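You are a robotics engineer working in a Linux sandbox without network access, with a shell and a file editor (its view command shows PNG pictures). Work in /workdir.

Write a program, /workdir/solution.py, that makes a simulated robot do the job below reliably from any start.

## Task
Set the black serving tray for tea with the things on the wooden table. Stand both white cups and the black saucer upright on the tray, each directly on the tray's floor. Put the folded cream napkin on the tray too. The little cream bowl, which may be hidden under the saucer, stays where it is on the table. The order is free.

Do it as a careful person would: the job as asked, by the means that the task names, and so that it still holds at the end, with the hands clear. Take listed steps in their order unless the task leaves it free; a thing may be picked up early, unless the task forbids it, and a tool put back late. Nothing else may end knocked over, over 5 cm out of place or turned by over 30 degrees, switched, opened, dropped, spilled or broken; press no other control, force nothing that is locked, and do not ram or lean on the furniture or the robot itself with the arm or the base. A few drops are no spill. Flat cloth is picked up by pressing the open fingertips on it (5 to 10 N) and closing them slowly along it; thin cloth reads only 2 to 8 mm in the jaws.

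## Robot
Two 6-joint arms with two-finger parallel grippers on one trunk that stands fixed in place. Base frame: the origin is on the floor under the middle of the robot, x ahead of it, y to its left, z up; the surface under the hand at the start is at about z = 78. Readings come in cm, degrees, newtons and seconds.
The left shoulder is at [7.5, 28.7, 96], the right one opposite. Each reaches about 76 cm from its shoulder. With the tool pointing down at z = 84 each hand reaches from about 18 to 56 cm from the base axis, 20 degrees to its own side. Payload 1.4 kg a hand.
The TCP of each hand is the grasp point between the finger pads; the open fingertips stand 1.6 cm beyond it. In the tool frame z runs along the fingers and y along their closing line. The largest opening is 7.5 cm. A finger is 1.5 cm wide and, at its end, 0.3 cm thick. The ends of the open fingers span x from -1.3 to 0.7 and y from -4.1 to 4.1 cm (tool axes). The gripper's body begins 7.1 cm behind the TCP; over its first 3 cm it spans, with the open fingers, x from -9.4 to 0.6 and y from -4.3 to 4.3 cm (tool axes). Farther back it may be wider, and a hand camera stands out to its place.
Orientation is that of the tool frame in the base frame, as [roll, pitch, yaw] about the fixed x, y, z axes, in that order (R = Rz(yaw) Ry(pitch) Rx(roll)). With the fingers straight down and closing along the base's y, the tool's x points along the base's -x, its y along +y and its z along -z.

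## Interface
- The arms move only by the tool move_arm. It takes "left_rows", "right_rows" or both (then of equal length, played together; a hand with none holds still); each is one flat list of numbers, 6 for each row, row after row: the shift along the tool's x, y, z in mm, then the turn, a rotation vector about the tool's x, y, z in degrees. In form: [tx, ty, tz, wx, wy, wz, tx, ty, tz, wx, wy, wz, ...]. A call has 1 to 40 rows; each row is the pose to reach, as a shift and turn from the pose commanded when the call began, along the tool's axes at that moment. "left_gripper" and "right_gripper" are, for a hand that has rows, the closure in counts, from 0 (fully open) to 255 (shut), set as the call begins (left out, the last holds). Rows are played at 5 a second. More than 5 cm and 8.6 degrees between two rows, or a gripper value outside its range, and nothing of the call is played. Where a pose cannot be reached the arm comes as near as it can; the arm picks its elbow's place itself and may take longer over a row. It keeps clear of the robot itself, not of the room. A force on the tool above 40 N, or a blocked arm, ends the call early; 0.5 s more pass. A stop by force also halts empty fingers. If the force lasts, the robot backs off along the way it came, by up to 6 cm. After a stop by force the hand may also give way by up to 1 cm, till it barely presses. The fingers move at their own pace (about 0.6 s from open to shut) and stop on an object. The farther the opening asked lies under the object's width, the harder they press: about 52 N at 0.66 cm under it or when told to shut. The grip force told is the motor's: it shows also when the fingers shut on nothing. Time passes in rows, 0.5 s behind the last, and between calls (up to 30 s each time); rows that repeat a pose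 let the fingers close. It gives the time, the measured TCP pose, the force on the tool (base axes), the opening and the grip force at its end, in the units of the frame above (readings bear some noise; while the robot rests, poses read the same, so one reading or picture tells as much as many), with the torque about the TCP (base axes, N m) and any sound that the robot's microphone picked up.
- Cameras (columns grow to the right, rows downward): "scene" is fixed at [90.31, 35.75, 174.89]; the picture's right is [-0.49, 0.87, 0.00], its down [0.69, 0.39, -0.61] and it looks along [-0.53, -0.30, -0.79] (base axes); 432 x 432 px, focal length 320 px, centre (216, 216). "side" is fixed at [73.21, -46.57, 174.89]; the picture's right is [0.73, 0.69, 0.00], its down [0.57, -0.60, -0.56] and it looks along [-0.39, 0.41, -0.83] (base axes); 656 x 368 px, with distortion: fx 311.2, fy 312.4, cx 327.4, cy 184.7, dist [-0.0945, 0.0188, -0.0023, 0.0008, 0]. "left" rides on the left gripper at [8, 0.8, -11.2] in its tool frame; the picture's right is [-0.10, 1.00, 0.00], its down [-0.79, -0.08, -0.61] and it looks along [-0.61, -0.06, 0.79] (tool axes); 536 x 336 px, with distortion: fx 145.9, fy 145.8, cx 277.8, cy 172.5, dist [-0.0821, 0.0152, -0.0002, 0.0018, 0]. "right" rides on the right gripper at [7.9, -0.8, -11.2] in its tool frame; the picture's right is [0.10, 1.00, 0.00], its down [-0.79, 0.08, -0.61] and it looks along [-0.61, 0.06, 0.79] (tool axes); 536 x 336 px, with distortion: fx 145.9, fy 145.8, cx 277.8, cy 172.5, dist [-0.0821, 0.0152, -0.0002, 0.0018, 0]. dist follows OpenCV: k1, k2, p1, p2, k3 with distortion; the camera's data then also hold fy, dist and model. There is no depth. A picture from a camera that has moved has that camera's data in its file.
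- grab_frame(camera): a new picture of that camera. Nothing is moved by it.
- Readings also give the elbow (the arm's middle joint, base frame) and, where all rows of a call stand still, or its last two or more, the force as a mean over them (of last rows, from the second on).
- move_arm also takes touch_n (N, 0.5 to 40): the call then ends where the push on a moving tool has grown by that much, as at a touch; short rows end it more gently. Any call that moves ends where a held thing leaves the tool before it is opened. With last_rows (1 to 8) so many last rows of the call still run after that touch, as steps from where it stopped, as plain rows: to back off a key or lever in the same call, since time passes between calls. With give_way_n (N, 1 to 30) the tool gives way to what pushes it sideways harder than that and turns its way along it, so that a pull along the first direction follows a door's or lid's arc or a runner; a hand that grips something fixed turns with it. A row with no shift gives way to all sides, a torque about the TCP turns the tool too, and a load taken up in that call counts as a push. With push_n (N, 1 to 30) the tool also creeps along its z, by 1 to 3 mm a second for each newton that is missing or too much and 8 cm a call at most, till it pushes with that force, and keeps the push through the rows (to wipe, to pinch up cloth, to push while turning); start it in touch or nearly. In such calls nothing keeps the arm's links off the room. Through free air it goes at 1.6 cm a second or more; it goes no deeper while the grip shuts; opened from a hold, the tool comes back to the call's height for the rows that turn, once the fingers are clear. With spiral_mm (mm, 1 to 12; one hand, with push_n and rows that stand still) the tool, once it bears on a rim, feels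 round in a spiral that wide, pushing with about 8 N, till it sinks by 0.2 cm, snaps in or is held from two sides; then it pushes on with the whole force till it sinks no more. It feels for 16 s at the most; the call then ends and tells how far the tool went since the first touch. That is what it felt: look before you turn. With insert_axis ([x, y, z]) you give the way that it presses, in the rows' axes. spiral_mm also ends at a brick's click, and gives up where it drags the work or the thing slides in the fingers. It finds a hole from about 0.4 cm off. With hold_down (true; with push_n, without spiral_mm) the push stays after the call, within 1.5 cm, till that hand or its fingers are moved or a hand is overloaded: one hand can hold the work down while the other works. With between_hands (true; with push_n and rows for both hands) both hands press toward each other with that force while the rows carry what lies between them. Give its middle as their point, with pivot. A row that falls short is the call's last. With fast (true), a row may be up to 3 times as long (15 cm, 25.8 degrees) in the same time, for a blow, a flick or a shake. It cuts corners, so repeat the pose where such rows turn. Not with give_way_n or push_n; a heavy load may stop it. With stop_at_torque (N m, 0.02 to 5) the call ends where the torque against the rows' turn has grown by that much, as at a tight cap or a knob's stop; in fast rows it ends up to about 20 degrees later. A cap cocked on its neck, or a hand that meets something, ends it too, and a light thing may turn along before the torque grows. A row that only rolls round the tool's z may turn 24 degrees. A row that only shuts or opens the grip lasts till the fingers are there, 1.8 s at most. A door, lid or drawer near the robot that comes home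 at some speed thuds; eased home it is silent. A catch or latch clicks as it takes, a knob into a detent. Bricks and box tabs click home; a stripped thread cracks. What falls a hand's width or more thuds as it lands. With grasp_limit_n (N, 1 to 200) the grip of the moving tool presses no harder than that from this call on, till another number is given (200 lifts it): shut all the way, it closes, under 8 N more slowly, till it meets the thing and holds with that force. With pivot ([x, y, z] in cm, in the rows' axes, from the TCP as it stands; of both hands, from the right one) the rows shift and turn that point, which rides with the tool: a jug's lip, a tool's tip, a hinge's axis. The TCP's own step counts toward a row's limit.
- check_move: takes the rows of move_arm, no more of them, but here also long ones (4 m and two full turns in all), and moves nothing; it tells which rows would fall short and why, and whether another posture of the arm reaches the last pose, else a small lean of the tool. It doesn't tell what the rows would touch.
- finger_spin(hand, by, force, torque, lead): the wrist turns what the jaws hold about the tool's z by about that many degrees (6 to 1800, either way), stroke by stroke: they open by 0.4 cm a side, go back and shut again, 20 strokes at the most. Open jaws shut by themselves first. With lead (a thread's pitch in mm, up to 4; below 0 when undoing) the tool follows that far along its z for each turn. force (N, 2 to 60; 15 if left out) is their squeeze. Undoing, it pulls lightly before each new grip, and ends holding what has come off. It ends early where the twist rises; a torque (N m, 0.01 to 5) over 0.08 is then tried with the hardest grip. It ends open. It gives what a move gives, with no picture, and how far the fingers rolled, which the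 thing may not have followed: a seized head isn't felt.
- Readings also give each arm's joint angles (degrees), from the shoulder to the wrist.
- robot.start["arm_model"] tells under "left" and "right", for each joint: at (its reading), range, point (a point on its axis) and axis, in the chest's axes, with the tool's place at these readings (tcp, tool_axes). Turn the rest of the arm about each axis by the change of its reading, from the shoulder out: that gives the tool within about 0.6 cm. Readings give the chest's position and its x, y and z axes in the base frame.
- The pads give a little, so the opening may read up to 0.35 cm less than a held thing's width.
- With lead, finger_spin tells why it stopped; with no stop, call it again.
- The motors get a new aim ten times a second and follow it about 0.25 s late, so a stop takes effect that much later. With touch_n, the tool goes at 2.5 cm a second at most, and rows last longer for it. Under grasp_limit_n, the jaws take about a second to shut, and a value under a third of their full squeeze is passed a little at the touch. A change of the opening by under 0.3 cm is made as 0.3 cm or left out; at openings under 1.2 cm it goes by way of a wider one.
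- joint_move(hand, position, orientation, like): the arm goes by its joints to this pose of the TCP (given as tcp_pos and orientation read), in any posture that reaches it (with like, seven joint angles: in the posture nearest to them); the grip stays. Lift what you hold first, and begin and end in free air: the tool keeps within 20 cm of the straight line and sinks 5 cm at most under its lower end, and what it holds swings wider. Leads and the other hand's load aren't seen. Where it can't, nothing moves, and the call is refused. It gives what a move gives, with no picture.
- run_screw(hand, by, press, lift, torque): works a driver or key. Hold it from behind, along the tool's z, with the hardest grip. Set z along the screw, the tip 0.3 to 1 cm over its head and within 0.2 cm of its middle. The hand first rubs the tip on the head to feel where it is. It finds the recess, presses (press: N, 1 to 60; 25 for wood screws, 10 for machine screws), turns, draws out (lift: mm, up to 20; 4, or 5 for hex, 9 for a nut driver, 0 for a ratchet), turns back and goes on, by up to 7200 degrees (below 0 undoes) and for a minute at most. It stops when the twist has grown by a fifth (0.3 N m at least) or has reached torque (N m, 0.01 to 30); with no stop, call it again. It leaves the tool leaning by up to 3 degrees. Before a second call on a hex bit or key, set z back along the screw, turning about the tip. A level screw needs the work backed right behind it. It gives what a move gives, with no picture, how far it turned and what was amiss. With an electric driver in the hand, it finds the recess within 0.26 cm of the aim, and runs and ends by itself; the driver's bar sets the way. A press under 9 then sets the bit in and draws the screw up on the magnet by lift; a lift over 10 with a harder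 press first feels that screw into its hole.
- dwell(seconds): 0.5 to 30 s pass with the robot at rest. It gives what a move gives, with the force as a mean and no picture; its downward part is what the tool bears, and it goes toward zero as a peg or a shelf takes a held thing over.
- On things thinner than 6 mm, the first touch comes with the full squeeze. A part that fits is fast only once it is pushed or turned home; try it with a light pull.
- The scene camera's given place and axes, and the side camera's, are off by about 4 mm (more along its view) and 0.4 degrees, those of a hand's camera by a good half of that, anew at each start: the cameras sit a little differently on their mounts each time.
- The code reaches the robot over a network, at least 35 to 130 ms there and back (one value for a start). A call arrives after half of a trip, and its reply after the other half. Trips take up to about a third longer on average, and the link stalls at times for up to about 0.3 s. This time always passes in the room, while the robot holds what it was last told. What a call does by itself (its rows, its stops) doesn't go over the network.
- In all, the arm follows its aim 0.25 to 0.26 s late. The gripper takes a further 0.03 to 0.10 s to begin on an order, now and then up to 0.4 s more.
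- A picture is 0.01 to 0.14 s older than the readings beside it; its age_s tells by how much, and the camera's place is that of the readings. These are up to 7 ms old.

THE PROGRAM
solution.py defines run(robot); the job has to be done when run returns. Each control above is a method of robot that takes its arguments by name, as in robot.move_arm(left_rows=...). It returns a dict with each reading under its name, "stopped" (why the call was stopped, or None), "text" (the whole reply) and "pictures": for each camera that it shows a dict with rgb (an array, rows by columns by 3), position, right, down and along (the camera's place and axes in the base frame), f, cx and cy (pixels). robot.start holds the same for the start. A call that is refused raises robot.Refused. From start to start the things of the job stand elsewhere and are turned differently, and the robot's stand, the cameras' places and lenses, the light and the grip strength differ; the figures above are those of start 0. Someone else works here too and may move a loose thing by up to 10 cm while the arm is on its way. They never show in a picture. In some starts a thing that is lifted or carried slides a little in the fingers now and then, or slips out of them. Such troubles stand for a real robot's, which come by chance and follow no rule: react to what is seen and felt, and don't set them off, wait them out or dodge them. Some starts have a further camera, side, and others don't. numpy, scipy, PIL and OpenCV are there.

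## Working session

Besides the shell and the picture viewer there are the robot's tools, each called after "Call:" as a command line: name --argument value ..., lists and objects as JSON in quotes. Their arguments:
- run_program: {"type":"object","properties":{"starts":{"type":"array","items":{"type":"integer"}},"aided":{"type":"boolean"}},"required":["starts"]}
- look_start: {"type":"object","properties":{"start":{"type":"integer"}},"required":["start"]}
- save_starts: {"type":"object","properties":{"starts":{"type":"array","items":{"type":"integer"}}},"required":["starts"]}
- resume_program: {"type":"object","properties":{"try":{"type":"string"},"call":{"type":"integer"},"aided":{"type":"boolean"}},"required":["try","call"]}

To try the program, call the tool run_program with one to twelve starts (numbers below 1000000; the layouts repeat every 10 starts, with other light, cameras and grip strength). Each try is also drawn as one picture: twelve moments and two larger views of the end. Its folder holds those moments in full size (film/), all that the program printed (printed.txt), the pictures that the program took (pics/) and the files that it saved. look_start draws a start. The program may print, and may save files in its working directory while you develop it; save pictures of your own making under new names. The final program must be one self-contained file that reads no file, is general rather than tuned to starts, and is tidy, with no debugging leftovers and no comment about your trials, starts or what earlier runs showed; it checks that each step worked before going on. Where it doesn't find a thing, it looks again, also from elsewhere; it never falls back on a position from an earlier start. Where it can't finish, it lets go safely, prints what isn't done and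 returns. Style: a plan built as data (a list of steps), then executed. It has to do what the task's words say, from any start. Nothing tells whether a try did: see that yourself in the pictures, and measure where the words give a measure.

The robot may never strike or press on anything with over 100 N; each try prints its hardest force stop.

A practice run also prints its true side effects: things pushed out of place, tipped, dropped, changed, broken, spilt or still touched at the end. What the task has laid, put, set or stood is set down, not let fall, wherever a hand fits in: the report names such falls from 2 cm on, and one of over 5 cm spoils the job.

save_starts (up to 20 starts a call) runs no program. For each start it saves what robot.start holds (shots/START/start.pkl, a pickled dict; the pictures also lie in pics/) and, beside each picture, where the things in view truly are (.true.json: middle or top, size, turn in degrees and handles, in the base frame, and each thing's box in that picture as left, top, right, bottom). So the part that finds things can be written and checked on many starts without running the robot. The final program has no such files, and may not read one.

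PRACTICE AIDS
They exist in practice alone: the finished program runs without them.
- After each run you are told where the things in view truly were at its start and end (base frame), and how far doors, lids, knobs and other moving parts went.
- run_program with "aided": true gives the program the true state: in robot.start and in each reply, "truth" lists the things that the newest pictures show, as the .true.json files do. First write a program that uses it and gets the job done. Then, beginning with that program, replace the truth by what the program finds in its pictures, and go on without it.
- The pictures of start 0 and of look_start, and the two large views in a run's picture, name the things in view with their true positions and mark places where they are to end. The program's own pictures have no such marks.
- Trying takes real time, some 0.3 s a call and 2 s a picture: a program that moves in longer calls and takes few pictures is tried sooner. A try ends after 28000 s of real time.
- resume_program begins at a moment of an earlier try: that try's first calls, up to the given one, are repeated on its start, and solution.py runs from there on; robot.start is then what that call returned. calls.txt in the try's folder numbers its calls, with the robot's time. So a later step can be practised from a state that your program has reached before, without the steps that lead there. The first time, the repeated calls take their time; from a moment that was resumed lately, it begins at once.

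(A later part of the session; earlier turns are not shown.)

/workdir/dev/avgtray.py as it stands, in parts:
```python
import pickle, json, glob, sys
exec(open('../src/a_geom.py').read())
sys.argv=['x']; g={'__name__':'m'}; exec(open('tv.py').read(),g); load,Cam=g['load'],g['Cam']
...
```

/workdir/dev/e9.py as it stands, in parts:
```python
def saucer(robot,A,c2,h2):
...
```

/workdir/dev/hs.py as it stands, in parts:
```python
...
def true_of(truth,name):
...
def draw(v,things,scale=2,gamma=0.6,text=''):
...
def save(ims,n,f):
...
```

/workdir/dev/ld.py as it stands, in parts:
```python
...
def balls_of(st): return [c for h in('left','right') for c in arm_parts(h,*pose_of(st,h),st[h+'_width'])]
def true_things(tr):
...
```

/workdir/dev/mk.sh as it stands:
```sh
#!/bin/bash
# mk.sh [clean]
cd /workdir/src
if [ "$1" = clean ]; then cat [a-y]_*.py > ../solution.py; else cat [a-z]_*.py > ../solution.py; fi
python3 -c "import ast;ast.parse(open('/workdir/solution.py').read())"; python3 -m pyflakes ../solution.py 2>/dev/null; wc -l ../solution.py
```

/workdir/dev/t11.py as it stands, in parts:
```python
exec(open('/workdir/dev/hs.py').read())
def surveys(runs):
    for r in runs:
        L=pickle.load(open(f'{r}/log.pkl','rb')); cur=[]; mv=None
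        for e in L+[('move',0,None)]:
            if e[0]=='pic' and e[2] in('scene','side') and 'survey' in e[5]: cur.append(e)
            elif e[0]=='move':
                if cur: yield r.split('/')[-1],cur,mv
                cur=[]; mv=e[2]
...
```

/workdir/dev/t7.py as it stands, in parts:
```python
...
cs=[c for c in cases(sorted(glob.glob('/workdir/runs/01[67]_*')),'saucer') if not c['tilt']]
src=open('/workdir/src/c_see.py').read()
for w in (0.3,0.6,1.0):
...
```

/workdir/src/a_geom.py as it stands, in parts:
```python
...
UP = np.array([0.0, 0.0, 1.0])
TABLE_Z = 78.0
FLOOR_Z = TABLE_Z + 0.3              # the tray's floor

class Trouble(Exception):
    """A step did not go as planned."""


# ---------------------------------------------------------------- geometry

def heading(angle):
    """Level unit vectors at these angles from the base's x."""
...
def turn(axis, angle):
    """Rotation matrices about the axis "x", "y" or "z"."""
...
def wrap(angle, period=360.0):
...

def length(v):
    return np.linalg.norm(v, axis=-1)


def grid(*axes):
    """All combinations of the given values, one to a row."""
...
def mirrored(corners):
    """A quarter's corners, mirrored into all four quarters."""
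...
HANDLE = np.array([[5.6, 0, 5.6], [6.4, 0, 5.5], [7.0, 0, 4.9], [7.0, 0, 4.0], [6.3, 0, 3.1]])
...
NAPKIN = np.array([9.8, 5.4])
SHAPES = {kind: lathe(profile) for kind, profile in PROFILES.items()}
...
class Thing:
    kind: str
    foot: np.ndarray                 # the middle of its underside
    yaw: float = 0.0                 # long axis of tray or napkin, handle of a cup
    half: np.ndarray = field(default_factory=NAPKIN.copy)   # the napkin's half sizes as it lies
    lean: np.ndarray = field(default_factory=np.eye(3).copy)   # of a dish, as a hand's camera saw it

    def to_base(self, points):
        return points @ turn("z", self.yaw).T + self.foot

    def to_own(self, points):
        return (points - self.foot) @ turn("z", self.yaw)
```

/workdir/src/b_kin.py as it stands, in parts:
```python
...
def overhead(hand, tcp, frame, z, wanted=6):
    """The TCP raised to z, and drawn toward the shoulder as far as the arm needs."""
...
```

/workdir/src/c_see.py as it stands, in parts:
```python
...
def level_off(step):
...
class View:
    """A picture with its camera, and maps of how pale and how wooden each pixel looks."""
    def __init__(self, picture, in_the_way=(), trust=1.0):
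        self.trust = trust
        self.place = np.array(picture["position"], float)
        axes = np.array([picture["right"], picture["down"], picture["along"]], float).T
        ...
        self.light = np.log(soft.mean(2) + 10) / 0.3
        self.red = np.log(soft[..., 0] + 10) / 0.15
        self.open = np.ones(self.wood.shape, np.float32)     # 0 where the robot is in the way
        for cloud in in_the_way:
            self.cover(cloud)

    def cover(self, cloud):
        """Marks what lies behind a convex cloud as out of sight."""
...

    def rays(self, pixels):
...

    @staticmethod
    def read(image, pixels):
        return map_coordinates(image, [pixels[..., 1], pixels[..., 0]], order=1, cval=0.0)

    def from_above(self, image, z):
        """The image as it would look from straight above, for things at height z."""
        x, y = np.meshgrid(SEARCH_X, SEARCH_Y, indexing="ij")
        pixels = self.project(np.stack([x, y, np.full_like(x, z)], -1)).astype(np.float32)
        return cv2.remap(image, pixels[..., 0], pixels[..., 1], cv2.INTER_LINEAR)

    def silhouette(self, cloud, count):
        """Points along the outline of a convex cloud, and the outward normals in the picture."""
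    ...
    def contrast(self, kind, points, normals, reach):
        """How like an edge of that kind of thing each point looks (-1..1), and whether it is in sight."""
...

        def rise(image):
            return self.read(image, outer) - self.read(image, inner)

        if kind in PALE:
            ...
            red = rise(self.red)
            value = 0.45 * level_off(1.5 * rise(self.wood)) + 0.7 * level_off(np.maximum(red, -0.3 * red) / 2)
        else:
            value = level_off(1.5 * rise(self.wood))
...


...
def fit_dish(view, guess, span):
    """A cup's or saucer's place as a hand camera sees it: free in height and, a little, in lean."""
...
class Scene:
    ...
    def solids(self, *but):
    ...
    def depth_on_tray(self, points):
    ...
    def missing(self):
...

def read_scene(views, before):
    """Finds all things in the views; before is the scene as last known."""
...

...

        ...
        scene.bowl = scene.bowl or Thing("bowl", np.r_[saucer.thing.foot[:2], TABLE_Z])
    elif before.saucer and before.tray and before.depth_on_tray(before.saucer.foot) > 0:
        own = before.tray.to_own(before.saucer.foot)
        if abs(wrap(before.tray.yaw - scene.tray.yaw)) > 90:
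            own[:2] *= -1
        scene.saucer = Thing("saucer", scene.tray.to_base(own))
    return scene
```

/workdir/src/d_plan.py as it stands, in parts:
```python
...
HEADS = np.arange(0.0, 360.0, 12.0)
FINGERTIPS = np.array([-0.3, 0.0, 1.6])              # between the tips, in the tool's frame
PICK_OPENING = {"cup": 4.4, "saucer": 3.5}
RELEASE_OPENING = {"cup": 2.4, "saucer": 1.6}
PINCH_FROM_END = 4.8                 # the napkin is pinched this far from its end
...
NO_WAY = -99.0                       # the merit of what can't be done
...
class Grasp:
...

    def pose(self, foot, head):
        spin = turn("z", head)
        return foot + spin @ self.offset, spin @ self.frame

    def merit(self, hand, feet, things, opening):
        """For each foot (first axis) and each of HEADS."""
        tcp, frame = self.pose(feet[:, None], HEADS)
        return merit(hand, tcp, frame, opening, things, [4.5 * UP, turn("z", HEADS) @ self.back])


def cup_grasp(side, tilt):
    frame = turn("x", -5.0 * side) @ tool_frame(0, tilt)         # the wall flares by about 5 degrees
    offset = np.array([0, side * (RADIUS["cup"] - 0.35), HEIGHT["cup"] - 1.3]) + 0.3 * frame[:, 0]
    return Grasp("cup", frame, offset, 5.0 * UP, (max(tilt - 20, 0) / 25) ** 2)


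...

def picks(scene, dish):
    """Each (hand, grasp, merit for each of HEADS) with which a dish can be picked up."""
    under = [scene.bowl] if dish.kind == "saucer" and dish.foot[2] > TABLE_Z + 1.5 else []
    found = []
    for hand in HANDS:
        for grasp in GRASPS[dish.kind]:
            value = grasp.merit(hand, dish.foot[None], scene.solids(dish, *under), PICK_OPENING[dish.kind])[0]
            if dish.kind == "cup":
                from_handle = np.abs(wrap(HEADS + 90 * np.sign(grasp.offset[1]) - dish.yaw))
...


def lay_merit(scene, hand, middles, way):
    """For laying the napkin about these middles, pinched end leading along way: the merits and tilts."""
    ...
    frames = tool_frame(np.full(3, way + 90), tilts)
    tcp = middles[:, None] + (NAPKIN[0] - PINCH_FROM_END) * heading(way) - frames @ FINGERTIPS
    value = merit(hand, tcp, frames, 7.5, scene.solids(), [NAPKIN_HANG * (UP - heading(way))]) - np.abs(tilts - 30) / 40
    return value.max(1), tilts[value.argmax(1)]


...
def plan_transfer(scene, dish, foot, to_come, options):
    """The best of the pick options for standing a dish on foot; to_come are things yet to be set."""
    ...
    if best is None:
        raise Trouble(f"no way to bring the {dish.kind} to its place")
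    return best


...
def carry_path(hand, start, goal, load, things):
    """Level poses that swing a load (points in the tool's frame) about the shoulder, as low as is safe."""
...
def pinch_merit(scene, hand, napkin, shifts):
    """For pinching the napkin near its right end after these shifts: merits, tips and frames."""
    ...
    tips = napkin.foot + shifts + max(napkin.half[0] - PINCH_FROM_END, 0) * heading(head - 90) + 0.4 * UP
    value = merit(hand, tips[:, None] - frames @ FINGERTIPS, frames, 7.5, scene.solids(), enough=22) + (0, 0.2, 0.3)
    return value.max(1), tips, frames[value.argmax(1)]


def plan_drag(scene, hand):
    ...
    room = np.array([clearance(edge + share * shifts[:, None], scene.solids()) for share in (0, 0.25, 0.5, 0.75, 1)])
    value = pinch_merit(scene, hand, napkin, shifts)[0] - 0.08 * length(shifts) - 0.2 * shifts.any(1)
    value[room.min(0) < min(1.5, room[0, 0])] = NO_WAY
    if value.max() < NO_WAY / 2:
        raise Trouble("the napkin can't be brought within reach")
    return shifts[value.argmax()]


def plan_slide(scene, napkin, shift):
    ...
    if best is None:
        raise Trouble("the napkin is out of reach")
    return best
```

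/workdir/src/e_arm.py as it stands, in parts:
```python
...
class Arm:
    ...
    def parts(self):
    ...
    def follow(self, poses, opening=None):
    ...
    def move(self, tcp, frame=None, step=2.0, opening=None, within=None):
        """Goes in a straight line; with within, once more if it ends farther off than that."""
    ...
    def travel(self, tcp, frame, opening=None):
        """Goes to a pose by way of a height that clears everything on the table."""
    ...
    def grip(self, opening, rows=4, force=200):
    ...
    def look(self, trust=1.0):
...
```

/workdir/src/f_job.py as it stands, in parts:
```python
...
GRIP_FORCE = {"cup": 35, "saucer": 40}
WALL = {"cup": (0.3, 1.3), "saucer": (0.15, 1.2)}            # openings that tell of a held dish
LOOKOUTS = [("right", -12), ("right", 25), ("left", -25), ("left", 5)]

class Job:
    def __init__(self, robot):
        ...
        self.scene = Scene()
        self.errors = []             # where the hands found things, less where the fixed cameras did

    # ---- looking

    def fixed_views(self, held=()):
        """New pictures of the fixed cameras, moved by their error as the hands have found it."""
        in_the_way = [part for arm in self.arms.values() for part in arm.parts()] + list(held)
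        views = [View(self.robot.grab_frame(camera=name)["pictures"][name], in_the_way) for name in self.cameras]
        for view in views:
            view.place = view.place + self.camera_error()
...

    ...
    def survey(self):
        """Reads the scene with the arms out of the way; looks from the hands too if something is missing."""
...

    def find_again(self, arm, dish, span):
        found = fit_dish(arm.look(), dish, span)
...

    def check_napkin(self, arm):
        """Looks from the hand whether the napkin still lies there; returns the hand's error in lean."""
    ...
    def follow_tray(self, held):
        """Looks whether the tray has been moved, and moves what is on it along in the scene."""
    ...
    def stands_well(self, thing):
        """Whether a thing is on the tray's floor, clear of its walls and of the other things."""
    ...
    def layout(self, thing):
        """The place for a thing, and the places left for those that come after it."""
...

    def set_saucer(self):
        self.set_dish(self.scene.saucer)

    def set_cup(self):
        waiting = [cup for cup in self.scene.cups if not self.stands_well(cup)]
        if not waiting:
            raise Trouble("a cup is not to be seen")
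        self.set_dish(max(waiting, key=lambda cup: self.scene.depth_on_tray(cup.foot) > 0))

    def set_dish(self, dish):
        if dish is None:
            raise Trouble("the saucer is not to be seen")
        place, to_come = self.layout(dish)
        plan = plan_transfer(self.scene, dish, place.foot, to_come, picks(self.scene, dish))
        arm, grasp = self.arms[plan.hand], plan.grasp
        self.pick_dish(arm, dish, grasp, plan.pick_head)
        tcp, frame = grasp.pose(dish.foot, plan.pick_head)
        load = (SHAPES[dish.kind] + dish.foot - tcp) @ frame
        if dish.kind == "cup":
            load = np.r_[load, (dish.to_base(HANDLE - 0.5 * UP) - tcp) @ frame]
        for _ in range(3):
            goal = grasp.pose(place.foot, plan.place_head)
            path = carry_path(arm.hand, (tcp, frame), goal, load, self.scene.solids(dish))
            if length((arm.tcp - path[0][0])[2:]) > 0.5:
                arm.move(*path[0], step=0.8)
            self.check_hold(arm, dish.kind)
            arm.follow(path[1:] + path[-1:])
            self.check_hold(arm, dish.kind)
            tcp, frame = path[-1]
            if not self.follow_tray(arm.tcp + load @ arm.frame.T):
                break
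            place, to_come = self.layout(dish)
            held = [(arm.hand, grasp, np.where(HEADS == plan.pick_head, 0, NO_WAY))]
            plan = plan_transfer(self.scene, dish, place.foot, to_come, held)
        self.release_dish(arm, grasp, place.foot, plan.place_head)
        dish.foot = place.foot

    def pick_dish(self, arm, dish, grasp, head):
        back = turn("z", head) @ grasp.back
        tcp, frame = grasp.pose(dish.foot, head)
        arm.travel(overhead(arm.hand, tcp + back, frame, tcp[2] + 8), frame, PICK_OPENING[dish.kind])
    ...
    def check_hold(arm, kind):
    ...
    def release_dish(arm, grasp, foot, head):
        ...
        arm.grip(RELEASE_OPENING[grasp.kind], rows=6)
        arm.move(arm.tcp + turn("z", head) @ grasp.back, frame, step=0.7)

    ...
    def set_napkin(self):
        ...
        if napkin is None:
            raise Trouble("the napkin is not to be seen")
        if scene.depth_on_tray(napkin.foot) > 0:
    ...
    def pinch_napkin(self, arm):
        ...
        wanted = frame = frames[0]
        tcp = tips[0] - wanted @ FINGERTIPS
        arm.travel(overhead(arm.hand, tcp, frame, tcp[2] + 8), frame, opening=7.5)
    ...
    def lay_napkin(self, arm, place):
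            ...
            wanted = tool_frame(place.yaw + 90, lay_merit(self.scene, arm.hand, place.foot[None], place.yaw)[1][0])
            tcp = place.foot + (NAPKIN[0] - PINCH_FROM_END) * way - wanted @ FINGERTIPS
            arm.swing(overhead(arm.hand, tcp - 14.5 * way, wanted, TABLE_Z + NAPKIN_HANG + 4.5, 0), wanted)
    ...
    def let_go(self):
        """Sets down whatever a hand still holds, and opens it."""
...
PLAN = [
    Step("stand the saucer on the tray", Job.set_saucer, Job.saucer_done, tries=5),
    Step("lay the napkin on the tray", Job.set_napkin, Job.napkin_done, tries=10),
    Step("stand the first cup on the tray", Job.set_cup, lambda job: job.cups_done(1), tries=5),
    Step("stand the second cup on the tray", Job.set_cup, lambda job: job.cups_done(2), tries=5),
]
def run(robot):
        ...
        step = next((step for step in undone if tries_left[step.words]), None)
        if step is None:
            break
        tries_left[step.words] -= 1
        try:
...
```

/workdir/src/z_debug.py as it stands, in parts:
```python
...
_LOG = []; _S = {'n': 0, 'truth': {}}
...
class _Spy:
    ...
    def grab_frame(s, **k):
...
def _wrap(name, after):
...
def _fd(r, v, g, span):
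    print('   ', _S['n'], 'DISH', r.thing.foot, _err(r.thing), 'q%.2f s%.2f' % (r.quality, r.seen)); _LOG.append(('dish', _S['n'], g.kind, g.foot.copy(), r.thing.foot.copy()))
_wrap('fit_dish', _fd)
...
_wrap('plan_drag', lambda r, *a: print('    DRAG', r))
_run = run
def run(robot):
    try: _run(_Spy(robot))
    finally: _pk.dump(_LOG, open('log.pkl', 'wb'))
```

```bash
cd /workdir; python3 - <<'EOF'
def sub(p,*pairs):
    s=open(p).read()
    for a,b in pairs:
        assert s.count(a)==1,(p,a,s.count(a))
        s=s.replace(a,b)
    open(p,'w').write(s)

sub('src/a_geom.py',('''    """A step did not go as planned."""
''','''    """A step did not go as planned."""


class NoWay(Trouble):
    """A step can't be planned as things stand; another one may clear the way."""
'''),
('''def length(v):''','''def angle_of(rotation):
    return np.degrees(Rotation.from_matrix(rotation).magnitude())


def length(v):'''))

sub('src/c_see.py',
('''        self.red = np.log(soft[..., 0] + 10) / 0.15
''','''        self.red = np.log(soft[..., 0] + 10) / 0.15
        self.blue = (soft @ (1, -3, 2)) / (soft.sum(2) + 20) / 0.06
'''),
('''        def rise(image):
            return self.read(image, outer) - self.read(image, inner)
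''','''        def rise(image, far=1):
            return self.read(image, pixels + far * reach * normals) - self.read(image, pixels - far * reach * normals)

        def bump(way):
            a, b, c = (self.read(self.light, pixels + k * reach * way) for k in (-1, 0, 1))
            return level_off(2.5 * np.hypot(a - c, a + c - 2 * b))
'''),
('''np.maximum(red, -0.3 * red) / 2)
''','''np.maximum(red, -0.8 * red) / 2)
        elif kind == "faint":        # black on black: a thin line, and a little bluer inside
            value = 0.6 * (bump(normals) - bump(normals[:, ::-1] * (1, -1))) - 0.4 * level_off(rise(self.blue, 2))
'''),
('''def read_scene(views, before):''','''def saucer_on_tray(views, offsets, scene):
    """The saucer if it stands on the tray, where its outline hardly shows."""
    tray = scene.tray
    feet = tray.to_base(grid(np.arange(-16, 16.1, 0.4), np.arange(-12, 12.1, 0.4), [FLOOR_Z - TABLE_Z]))
    total = count = 0
    for view, offset in zip(views, offsets):
        for cup in scene.cups:
            view.cover(1.1 * SHAPES["cup"] + cup.foot + offset)
        if scene.napkin:
            view.cover(scene.napkin.to_base(mirrored([(*scene.napkin.half + 0.3, 0.5)])) + offset)
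        points, normals = view.silhouette(SHAPES["saucer"] + tray.foot, 72)
        values, seen = view.contrast("faint", points - tray.foot + (feet + offset)[:, None], normals, 1.2)
        total, count = total + view.trust * values.sum(1), count + view.trust * np.maximum(seen.sum(1), 50)
    score = total / count
    return Thing("saucer", feet[score.argmax()]) if score.max() > 0.16 else None


def read_scene(views, before):'''),
('''    elif before.saucer and before.tray and before.depth_on_tray(before.saucer.foot) > 0:
        own = before.tray.to_own(before.saucer.foot)
        if abs(wrap(before.tray.yaw - scene.tray.yaw)) > 90:
            own[:2] *= -1
        scene.saucer = Thing("saucer", scene.tray.to_base(own))
''','''    else:
        scene.saucer = saucer_on_tray(views, offsets, scene)
'''))

sub('src/d_plan.py',
('''FINGERTIPS = np.array([-0.3, 0.0, 1.6])              # between the tips, in the tool's frame
''','''FINGERTIPS = np.array([-0.3, 0.0, 1.6])              # between the tips, in the tool's frame
PINCHED = np.array([0.2, 0.0, 1.0])                  # the middle of a pinched fold
'''),
('''    def pose(self, foot, head):
        spin = turn("z", head)
        return foot + spin @ self.offset, spin @ self.frame

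    def merit(self, hand, feet, things, opening):
        """For each foot (first axis) and each of HEADS."""
        tcp, frame = self.pose(feet[:, None], HEADS)
        return merit(hand, tcp, frame, opening, things, [4.5 * UP, turn("z", HEADS) @ self.back])
''','''    def pose(self, foot, head, lean=UPRIGHT):
        spin = lean @ turn("z", head)
        return foot + spin @ self.offset, spin @ self.frame

    def way_out(self, head, lean=UPRIGHT):
        return lean @ turn("z", head) @ self.back

    def merit(self, hand, feet, things, opening, lean=UPRIGHT):
        """For each foot (first axis) and each of HEADS."""
        tcp, frame = self.pose(feet[:, None], HEADS, lean)
        return merit(hand, tcp, frame, opening, things, [4.5 * UP, self.way_out(HEADS, lean)])
'''),
('HEIGHT["cup"] - 1.3]','HEIGHT["cup"] - 1.5]'),
('''def picks(scene, dish):
    """Each (hand, grasp, merit for each of HEADS) with which a dish can be picked up."""
    under = [scene.bowl] if dish.kind == "saucer" and dish.foot[2] > TABLE_Z + 1.5 else []
''','''def lies_low(dish):
    """Whether it is the saucer with little room for a finger beneath it."""
    return dish.kind == "saucer" and dish.foot[2] < TABLE_Z + 1.5


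def pick_opening(dish):
    return 2.2 if lies_low(dish) else PICK_OPENING[dish.kind]


def picks(scene, dish):
    """Each (hand, grasp, merit for each of HEADS) with which a dish can be picked up."""
    under = [scene.bowl] if dish.kind == "saucer" and not lies_low(dish) else []
'''),
('''scene.solids(dish, *under), PICK_OPENING[dish.kind])[0]
''','''scene.solids(dish, *under), pick_opening(dish), dish.lean)[0]
'''),
('''    tcp = middles[:, None] + (NAPKIN[0] - PINCH_FROM_END) * heading(way) - frames @ FINGERTIPS
    value''','''    tcp = pinching(middles[:, None] + (NAPKIN[0] - PINCH_FROM_END) * heading(way), frames)
    value'''),
('''def lay_merit(''','''def pinching(point, frames):
    """The TCP whose fingertips are as low as this point of the cloth, with the pinch right over it."""
    return point - frames @ PINCHED * (1, 1, 0) - frames @ FINGERTIPS * UP


def lay_merit('''),
('''        raise Trouble(f"no way to bring''','''        raise NoWay(f"no way to bring'''),
('''merit(hand, tips[:, None] - frames @ FINGERTIPS, frames, 7.5, scene.solids(), enough=22)''','''merit(hand, pinching(tips[:, None], frames), frames, 7.5, scene.solids(), enough=22)'''),
('''    value = pinch_merit(scene, hand, napkin, shifts)[0] - 0.08 * length(shifts) - 0.2 * shifts.any(1)
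''','''    value = pinch_merit(scene, hand, napkin, shifts)[0]
    value = np.where(shifts.any(1), value - 0.05 * np.maximum(length(shifts), 6), value + 9 * (value > 3.1))
'''),
('raise Trouble("the napkin can\'t','raise NoWay("the napkin can\'t'),
('raise Trouble("the napkin is out','raise NoWay("the napkin is out'))
sub('src/a_geom.py',('TABLE_Z = 78.0\n','UPRIGHT = np.eye(3)\nTABLE_Z = 78.0\n'),('np.eye(3).copy)   #','UPRIGHT.copy)  #'))

s=open('src/f_job.py').read()
a=s.index('    def fixed_views'); b=s.index('    def survey')
s=s[:a]+'''    def fixed_views(self, held=()):
        in_the_way = [part for arm in self.arms.values() for part in arm.parts()] + list(held)
        return [View(self.robot.grab_frame(camera=name)["pictures"][name], in_the_way) for name in self.cameras]

'''+s[b:]
s=s.replace("        self.errors = []             # where the hands found things, less where the fixed cameras did\n","")
a=s.index('    def find_again'); b=s.index('    def check_napkin')
s=s[:a]+'''    @staticmethod
    def find_again(arm, dish, span):
        found = fit_dish(arm.look(), dish, span)
        if found.quality < LEAST_QUALITY[dish.kind] or found.seen < 0.35:
            raise Trouble(f"the {dish.kind} is not where it was")
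        return found.thing

'''+s[b:]
s=s.replace('''LOOKOUTS = [''','''LEAST_QUALITY = {"cup": 0.45, "saucer": 0.58}
LOOKOUTS = [''')
a=s.index('    def set_saucer'); b=s.index('    @staticmethod\n    def check_hold')
s=s[:a]+'''    def set_saucer(self):
        if self.scene.saucer is None:
            raise NoWay("the saucer is not to be seen")
        self.set_dish([self.scene.saucer])

    def set_cup(self):
        waiting = [cup for cup in self.scene.cups if not self.stands_well(cup)]
        self.set_dish(sorted(waiting, key=lambda cup: self.scene.depth_on_tray(cup.foot) < 0))

    def set_dish(self, dishes):
        """Brings the first of these dishes that can be brought."""
        obstacle = NoWay("a cup is not to be seen")
        for dish in dishes:
            place, to_come = self.layout(dish)
            try:
                plan = plan_transfer(self.scene, dish, place.foot, to_come, picks(self.scene, dish))
            except NoWay as trouble:
                obstacle = trouble
                continue
            arm = self.arms[plan.hand]
            grasp = self.pick_dish(arm, dish, plan.grasp, plan.pick_head)
            return self.bring_dish(arm, dish, replace(plan, grasp=grasp), place.foot)
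        raise obstacle

    def pick_dish(self, arm, dish, grasp, head):
        """Takes a dish where the hand's own camera sees it; returns the grasp as it came out."""
        opening = pick_opening(dish)
        tcp, frame = grasp.pose(dish.foot, head, dish.lean)
        arm.travel(overhead(arm.hand, tcp + grasp.way_out(head), frame, tcp[2] + 8), frame, opening)
        found = self.find_again(arm, dish, 3.5)
        for _ in range(4):
            before, frame = grasp.pose(found.foot, head, found.lean)
            arm.move(before + grasp.way_out(head, found.lean), frame)
            found = self.find_again(arm, replace(found, lean=dish.lean), 1.4)
            tcp, frame = grasp.pose(found.foot, head, found.lean)
            if length(tcp - before) < 0.9:
                break
        else:
            raise Trouble(f"the {dish.kind} does not keep still")
        if length((found.foot - dish.foot)[:2]) > 3:
            raise Trouble(f"the {dish.kind} has been moved")
        tcp = 0.6 * tcp + 0.4 * before
        if dish.kind == "cup":       # the two cups differ in size, which one camera takes for height
            tcp[2] -= (found.foot[2] - dish.foot[2]) / 2
        tcp[2] += 0.4 * lies_low(dish)
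        arm.move(tcp, frame, step=0.8, within=0.6)
        arm.grip(0, rows=8, force=GRIP_FORCE[dish.kind])
        try:
            self.check_hold(arm, dish.kind)
        except Trouble:
            arm.grip(opening, rows=6)
            arm.move(arm.tcp + grasp.way_out(head, found.lean), step=0.7)
            raise
        dish.foot = np.r_[found.foot[:2], dish.foot[2]]
        spin = turn("z", head)
        offset = np.r_[grasp.offset[:2], arm.tcp[2] - dish.foot[2]]
        return replace(grasp, frame=spin.T @ frame, offset=offset)

    def bring_dish(self, arm, dish, plan, foot):
        grasp, origin = plan.grasp, dish.foot
        tcp, frame = grasp.pose(origin, plan.pick_head)
        load = SHAPES[dish.kind] + origin
        if dish.kind == "cup":
            load = np.r_[load, dish.to_base(HANDLE - 0.5 * UP)]
        load, tcp = (load - tcp) @ frame, arm.tcp
        for _ in range(3):
            goal = grasp.pose(foot, plan.place_head)
            path = carry_path(arm.hand, (tcp, frame), goal, load, self.scene.solids(dish))
            arm.move(*path[0], step=0.8, within=0.6)
            self.check_hold(arm, dish.kind)
            arm.follow(path[1:] + path[-1:])
            self.check_hold(arm, dish.kind)
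            tcp, frame = path[-1]
            if foot is origin or not self.follow_tray(arm.tcp + load @ arm.frame.T):
                break
            try:
                place, to_come = self.layout(dish)
                held = [(arm.hand, grasp, np.where(HEADS == plan.pick_head, 0, NO_WAY))]
                foot, plan = place.foot, plan_transfer(self.scene, dish, place.foot, to_come, held)
            except NoWay:
                foot, plan = origin, replace(plan, place_head=plan.pick_head)
        self.release_dish(arm, grasp, foot, plan.place_head)

'''+s[b:]
s=s.replace('arm.move(arm.tcp + turn("z", head) @ grasp.back, frame, step=0.7)','arm.move(arm.tcp + grasp.way_out(head), frame, step=0.7)')
s=s.replace('tcp = tips[0] - wanted @ FINGERTIPS','tcp = pinching(tips[0], wanted)')
s=s.replace('tcp = place.foot + (NAPKIN[0] - PINCH_FROM_END) * way - wanted @ FINGERTIPS','tcp = pinching(place.foot + (NAPKIN[0] - PINCH_FROM_END - 1.0) * way, wanted)')
s=s.replace('raise Trouble("the napkin is not to be seen")','raise NoWay("the napkin is not to be seen")')
a=s.index('def run(robot)')
s=s[:a]+'''def run(robot):
    job = Job(robot)
    tries_left = {step.words: step.tries for step in PLAN}
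    put_off = dict.fromkeys(tries_left, 0)
    undone = PLAN
    while any(tries_left[step.words] for step in undone):
        step = None
        try:
            job.survey()
            undone = [step for step in PLAN if not (job.scene.tray and step.done(job))]
            step = min((s for s in undone if tries_left[s.words]), key=lambda s: put_off[s.words], default=None)
            if step is None:
                break
            tries_left[step.words] -= 1
            if job.scene.tray is None:
                raise NoWay("the tray is not to be seen")
            step.act(job)
        except (Trouble, robot.Refused) as trouble:
            print(f"Trying to {step.words if step else 'look at the table'}: {trouble}.")
            if step is None:
                tries_left = {words: max(left - 1, 0) for words, left in tries_left.items()}
            elif isinstance(trouble, NoWay):
                put_off[step.words] += 1
            job.let_go()
    for step in undone:
        print(f"Not done: {step.words}.")
    if not undone:
        print("The tray is set.")
'''
s=s.replace("    while any(tries_left[step.words] for step in undone):\n","    for _ in range(sum(tries_left.values()) + 1):\n").replace('''            if step is None:
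                tries_left = {words: max(left - 1, 0) for words, left in tries_left.items()}
            elif isinstance''','''            if isinstance''')
open('src/f_job.py','w').write(s)
sub('src/z_debug.py',("'q%.2f s%.2f' % (r.quality, r.seen))","Rotation.from_matrix(r.thing.lean).as_rotvec(degrees=True)[:2], 'q%.2f s%.2f' % (r.quality, r.seen))"),
("_run = run\n","_wrap('carry_path', lambda r, *a: print('    CARRY top %.1f' % (max(p[0][2] for p in r) - a[2][0][2])))\n_run = run\n"))
EOF
dev/mk.sh; sed -n '/^def run/,$p' src/f_job.py
cat > dev/t12.py <<'EOF'
exec(open('/workdir/dev/t11.py').read().split("def feat")[0])
for r,ps,mv in surveys(sorted(glob.glob('/workdir/runs/01[67]_*'))):
    tr=ps[-1][4]; s=true_of(tr,'saucer')
    if r[-1] in '05' and ps[0][1]>12 and ps[0][1]<100: continue
    line=f'{r} {ps[0][1]:3d}'
    for k in (1,2):
        views=[View(p[3],balls_of(mv)) for p in ps[:k]]
        sc=read_scene(views,Scene())
        line+=' | '+('none' if sc.saucer is None else str(sc.saucer.foot-s[0]))
    print(line)
EOF
python3 dev/t12.py
```

```text
1395 ../solution.py
def run(robot):
    job = Job(robot)
    tries_left = {step.words: step.tries for step in PLAN}
    put_off = dict.fromkeys(tries_left, 0)
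    undone = PLAN
    for _ in range(sum(tries_left.values()) + 1):
        step = None
        try:
            job.survey()
            undone = [step for step in PLAN if not (job.scene.tray and step.done(job))]
            step = min((s for s in undone if tries_left[s.words]), key=lambda s: put_off[s.words], default=None)
            if step is None:
                break
            tries_left[step.words] -= 1
            if job.scene.tray is None:
                raise NoWay("the tray is not to be seen")
            step.act(job)
        except (Trouble, robot.Refused) as trouble:
            print(f"Trying to {step.words if step else 'look at the table'}: {trouble}.")
            if isinstance(trouble, NoWay):
                put_off[step.words] += 1
            job.let_go()
    for step in undone:
        print(f"Not done: {step.words}.")
    if not undone:
        print("The tray is set.")
016_start2   3 | [-1.96 -1.55 -3.  ] | [0.05 0.39 0.  ]
016_start2  22 | [0.34 0.24 0.  ] | [ 0.02 -0.01  0.  ]
016_start2  33 | [0.31 0.22 0.  ] | [-0.34 -0.11  0.  ]
016_start2  44 | [0.28 0.21 0.  ] | [-0.01 -0.02  0.  ]
016_start2  78 | [0.27 0.26 0.  ] | [0.02 0.03 0.  ]
016_start2  98 | [0.51 0.76 0.  ] | [-0.09  0.53  0.  ]
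016_start2 117 | [0.06 0.99 0.  ] | [ 0.08  0.14 -0.  ]
017_start0   3 | [-0.25 -0.82  0.  ] | [-0.11 -0.64 -0.  ]
017_start0  10 | [-0.25 -0.82  0.  ] | [-0.12 -0.67  0.  ]
017_start0 118 | [-0.23 -0.84  0.  ] | [-0.12 -0.7  -0.  ]
017_start1   3 | [0.12 0.23 0.  ] | [0.83 0.44 0.  ]
017_start1  21 | [ 0.14 -0.28  0.  ] | [0.73 0.02 0.  ]
017_start1  32 | [-0.23 -0.34  0.  ] | [0.72 0.09 0.  ]
017_start1  43 | [-0.26 -0.26  0.  ] | [0.7  0.11 0.  ]
017_start1  74 | [-0.23 -0.33  0.  ] | [0.72 0.06 0.  ]
017_start1  79 | [-0.29  0.07  0.  ] | [0.73 0.06 0.  ]
017_start1  98 | [-0.24  0.08  0.  ] | [ 0.7  -0.33 -0.  ]
017_start1 117 | [ 0.11 -0.29  0.  ] | [ 0.67 -0.3  -0.  ]
017_start3   3 | [-0.21  0.07  0.  ] | [-0.09  0.14  0.  ]
017_start3  11 | [-0.21  0.08  0.  ] | [-0.12  0.14  0.  ]
017_start3  20 | [-0.21  0.07  0.  ] | [-0.11  0.14  0.  ]
017_start3  39 | [ 0.04 -0.23  0.  ] | [ 0.04 -0.05  0.  ]
017_start3  52 | [ 0.04 -0.23  0.  ] | [ 0.03 -0.02  0.  ]
017_start3  85 | [ 0.03 -0.21  0.  ] | [ 0.06 -0.41  0.  ]
017_start3  99 | [ 0.02 -0.22  0.  ] | [ 0.03 -0.04 -0.  ]
017_start3 118 | [ 0.04 -0.22  0.  ] | [ 0.05 -0.22  0.  ]
017_start3 137 | [ 0.05 -0.2   0.  ] | [ 0.04 -0.15  0.  ]
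017_start4   3 | [0.03 0.65 0.  ] | [0.1  0.53 0.  ]
017_start4  24 | [0.28 0.19 0.  ] | [0.13 0.21 0.  ]
017_start4  37 | [0.3  0.18 0.  ] | [0.12 0.17 0.  ]
017_start4  72 | [0.34 0.19 0.  ] | [0.13 0.16 0.  ]
017_start4  83 | [0.31 0.21 0.  ] | [0.13 0.2  0.  ]
017_start4  96 | [0.25 0.21 0.  ] | [0.11 0.22 0.  ]
017_start4 114 | [0.3  0.23 0.  ] | [0.16 0.22 0.  ]
017_start4 132 | [0.42 0.23 0.  ] | [ 0.2  -0.12  0.  ]
017_start5   3 | [ 0.97 -0.07  0.  ] | [ 0.27 -0.19  0.  ]
017_start5 112 | [ 1.72 -0.03  1.75] | none
017_start5 144 | none | none
017_start5 158 | [1.72 0.02 1.75] | [ 0.26  0.64 -1.25]
017_start5 176 | none | [ 0.31  0.62 -1.25]
017_start5 197 | none | none
017_start5 211 | [1.73 0.02 1.75] | none
```

```bash
cd /workdir; cat > dev/t13.py <<'EOF'
exec(open('/workdir/dev/hs.py').read())
for s in range(20):
    st,tr=load(s); T=true_things(tr)
    line=f'{s} cams {[c for c in ("scene","side") if c in st["pictures"]]}'
    for names in (['scene'],['scene','side']):
        views=[View(st['pictures'][n],balls_of(st)) for n in names if n in st['pictures']]
        sc=read_scene(views,Scene())
        line+=f' | miss {sc.missing()} saucer {sc.saucer and sc.saucer.foot-T["saucer"].foot} bowl {sc.bowl and sc.bowl.foot-T["saucer"].foot}'
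    print(line)
exec(open('/workdir/dev/t11.py').read().split("def feat")[0])
r,ps,mv=next(surveys(['/workdir/runs/016_start2']))
v=View(ps[0][3],balls_of(mv)); sc=read_scene([v],Scene()); print(sc.bowl)
save([draw(v,[(SHAPES['bowl']+sc.bowl.foot,(255,0,0))],scale=2)],1,'/workdir/pics/m1.png')
EOF
python3 dev/t13.py
```

```text
0 cams ['scene', 'side'] | miss [] saucer [-0.22 -0.86  0.  ] bowl [-0.22 -0.86 -3.  ] | miss [] saucer [-0.08 -0.73 -0.  ] bowl [-0.08 -0.73 -3.  ]
1 cams ['scene', 'side'] | miss [] saucer [0.13 0.23 0.  ] bowl [ 0.13  0.23 -3.  ] | miss [] saucer [0.91 0.41 0.  ] bowl [ 0.91  0.41 -3.  ]
2 cams ['scene', 'side'] | miss [] saucer [0.28 0.64 0.  ] bowl [ 0.28  0.64 -3.  ] | miss [] saucer [0.01 0.31 0.  ] bowl [ 0.01  0.31 -3.  ]
3 cams ['scene', 'side'] | miss [] saucer [-0.21  0.08  0.  ] bowl [-0.21  0.08 -3.  ] | miss [] saucer [-0.12  0.15  0.  ] bowl [-0.12  0.15 -3.  ]
4 cams ['scene', 'side'] | miss [] saucer [0.01 0.66 0.  ] bowl [ 0.01  0.66 -3.  ] | miss [] saucer [0.1  0.54 0.  ] bowl [ 0.1   0.54 -3.  ]
5 cams ['scene', 'side'] | miss [] saucer [ 0.97 -0.1   0.  ] bowl [ 0.97 -0.1  -3.  ] | miss [] saucer [ 0.26 -0.19  0.  ] bowl [ 0.26 -0.19 -3.  ]
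6 cams ['scene', 'side'] | miss [] saucer [ 0.52 -0.47  0.  ] bowl [ 0.52 -0.47 -3.  ] | miss [] saucer [ 0.07 -0.37  0.  ] bowl [ 0.07 -0.37 -3.  ]
7 cams ['scene', 'side'] | miss [] saucer [-1.03 -0.15  0.  ] bowl [-1.03 -0.15 -3.  ] | miss [] saucer [-0.6   0.04 -0.  ] bowl [-0.6   0.04 -3.  ]
8 cams ['scene', 'side'] | miss [] saucer [ 0.91 -0.26  0.  ] bowl [ 0.91 -0.26 -3.  ] | miss [] saucer [ 0.51 -0.23  0.  ] bowl [ 0.51 -0.23 -3.  ]
9 cams ['scene', 'side'] | miss [] saucer [-0.37 -4.   -3.  ] bowl [ 1.71 96.82 -3.  ] | miss [] saucer [ 0.04 -0.28  0.  ] bowl [ 0.04 -0.28 -3.  ]
10 cams ['scene', 'side'] | miss [] saucer [ 0.35 -0.4   0.  ] bowl [ 0.35 -0.4  -3.  ] | miss [] saucer [ 0.37 -0.49  0.  ] bowl [ 0.37 -0.49 -3.  ]
11 cams ['scene', 'side'] | miss [] saucer [-0.47 -0.53  0.  ] bowl [-0.47 -0.53 -3.  ] | miss [] saucer [-0.81 -0.84  0.  ] bowl [-0.81 -0.84 -3.  ]
12 cams ['scene', 'side'] | miss [] saucer [0.9  1.32 0.  ] bowl [ 0.9   1.32 -3.  ] | miss [] saucer [0.55 0.93 0.  ] bowl [ 0.55  0.93 -3.  ]
13 cams ['scene', 'side'] | miss [] saucer [0.18 0.36 0.  ] bowl [ 0.18  0.36 -3.  ] | miss [] saucer [0.29 0.08 0.  ] bowl [ 0.29  0.08 -3.  ]
14 cams ['scene', 'side'] | miss [] saucer [2.42 1.92 0.  ] bowl [ 2.42  1.92 -3.  ] | miss [] saucer [1.27 1.12 0.  ] bowl [ 1.27  1.12 -3.  ]
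15 cams ['scene', 'side'] | miss [] saucer [ 0.33 -0.4   0.  ] bowl [ 0.33 -0.4  -3.  ] | miss [] saucer [0.3  0.53 0.  ] bowl [ 0.3   0.53 -3.  ]
16 cams ['scene', 'side'] | miss [] saucer [-0.13  0.06  0.  ] bowl [-0.13  0.06 -3.  ] | miss [] saucer [-0.09  0.26  0.  ] bowl [-0.09  0.26 -3.  ]
17 cams ['scene', 'side'] | miss [] saucer [-0.34 -1.07  0.  ] bowl [-0.34 -1.07 -3.  ] | miss [] saucer [-0.01 -0.45  0.  ] bowl [-0.01 -0.45 -3.  ]
18 cams ['scene', 'side'] | miss [] saucer [ 1.17 -0.22  0.  ] bowl [ 1.17 -0.22 -3.  ] | miss [] saucer [0.45 0.25 0.  ] bowl [ 0.45  0.25 -3.  ]
19 cams ['scene', 'side'] | miss [] saucer [ 0.36 -0.72  0.  ] bowl [ 0.36 -0.72 -3.  ] | miss [] saucer [ 0.17 -0.39  0.  ] bowl [ 0.17 -0.39 -3.  ]
Thing(kind='bowl', foot=array([ 44.39, -44.52,  78.  ]), yaw=np.float64(0.0), half=array([9.8, 5.4]), lean=array([[1., 0., 0.],
       [0., 1., 0.],
       [0., 0., 1.]]))
```

View /workdir/pics/m1.png

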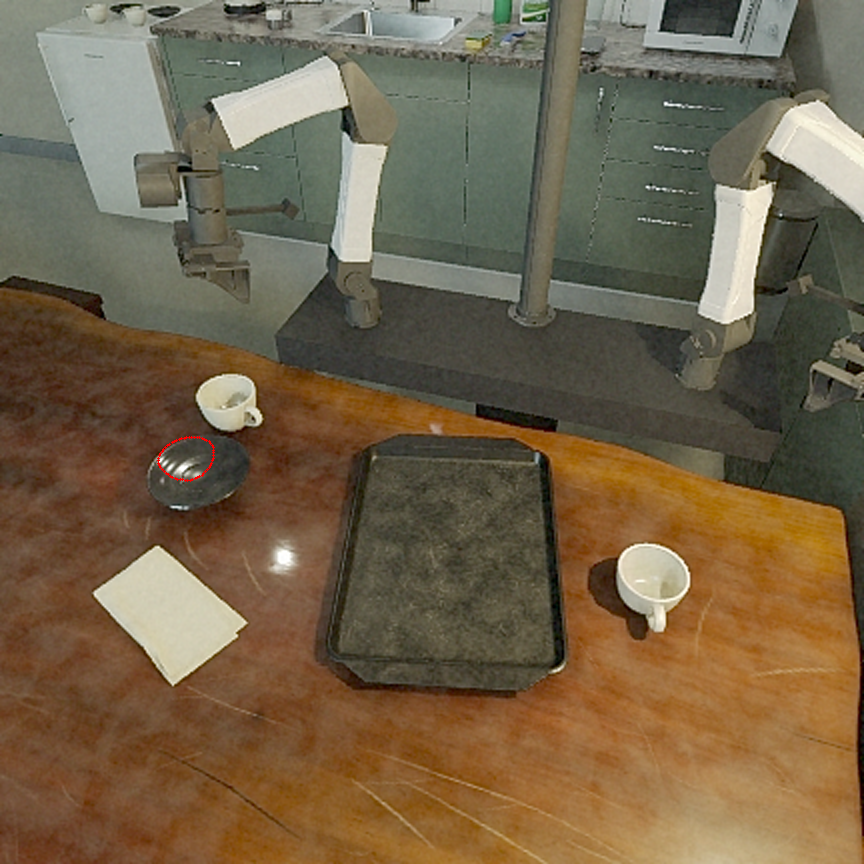

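```bash
cd /workdir; python3 - <<'EOF'
p='src/z_debug.py'; s=open(p).read()
s=s.replace("_run = run\n","""_rd = Job.release_dish
def _release(arm, grasp, foot, head):
    arm.look(); _LOG.append(('hover', _S['n'], grasp.kind, foot.copy(), head, grasp.offset.copy())); print('    PLACE', foot); _rd(arm, grasp, foot, head)
Job.release_dish = staticmethod(_release)
_run = run
""")
open(p,'w').write(s)
EOF
dev/mk.sh
```

```text
1399 ../solution.py
```

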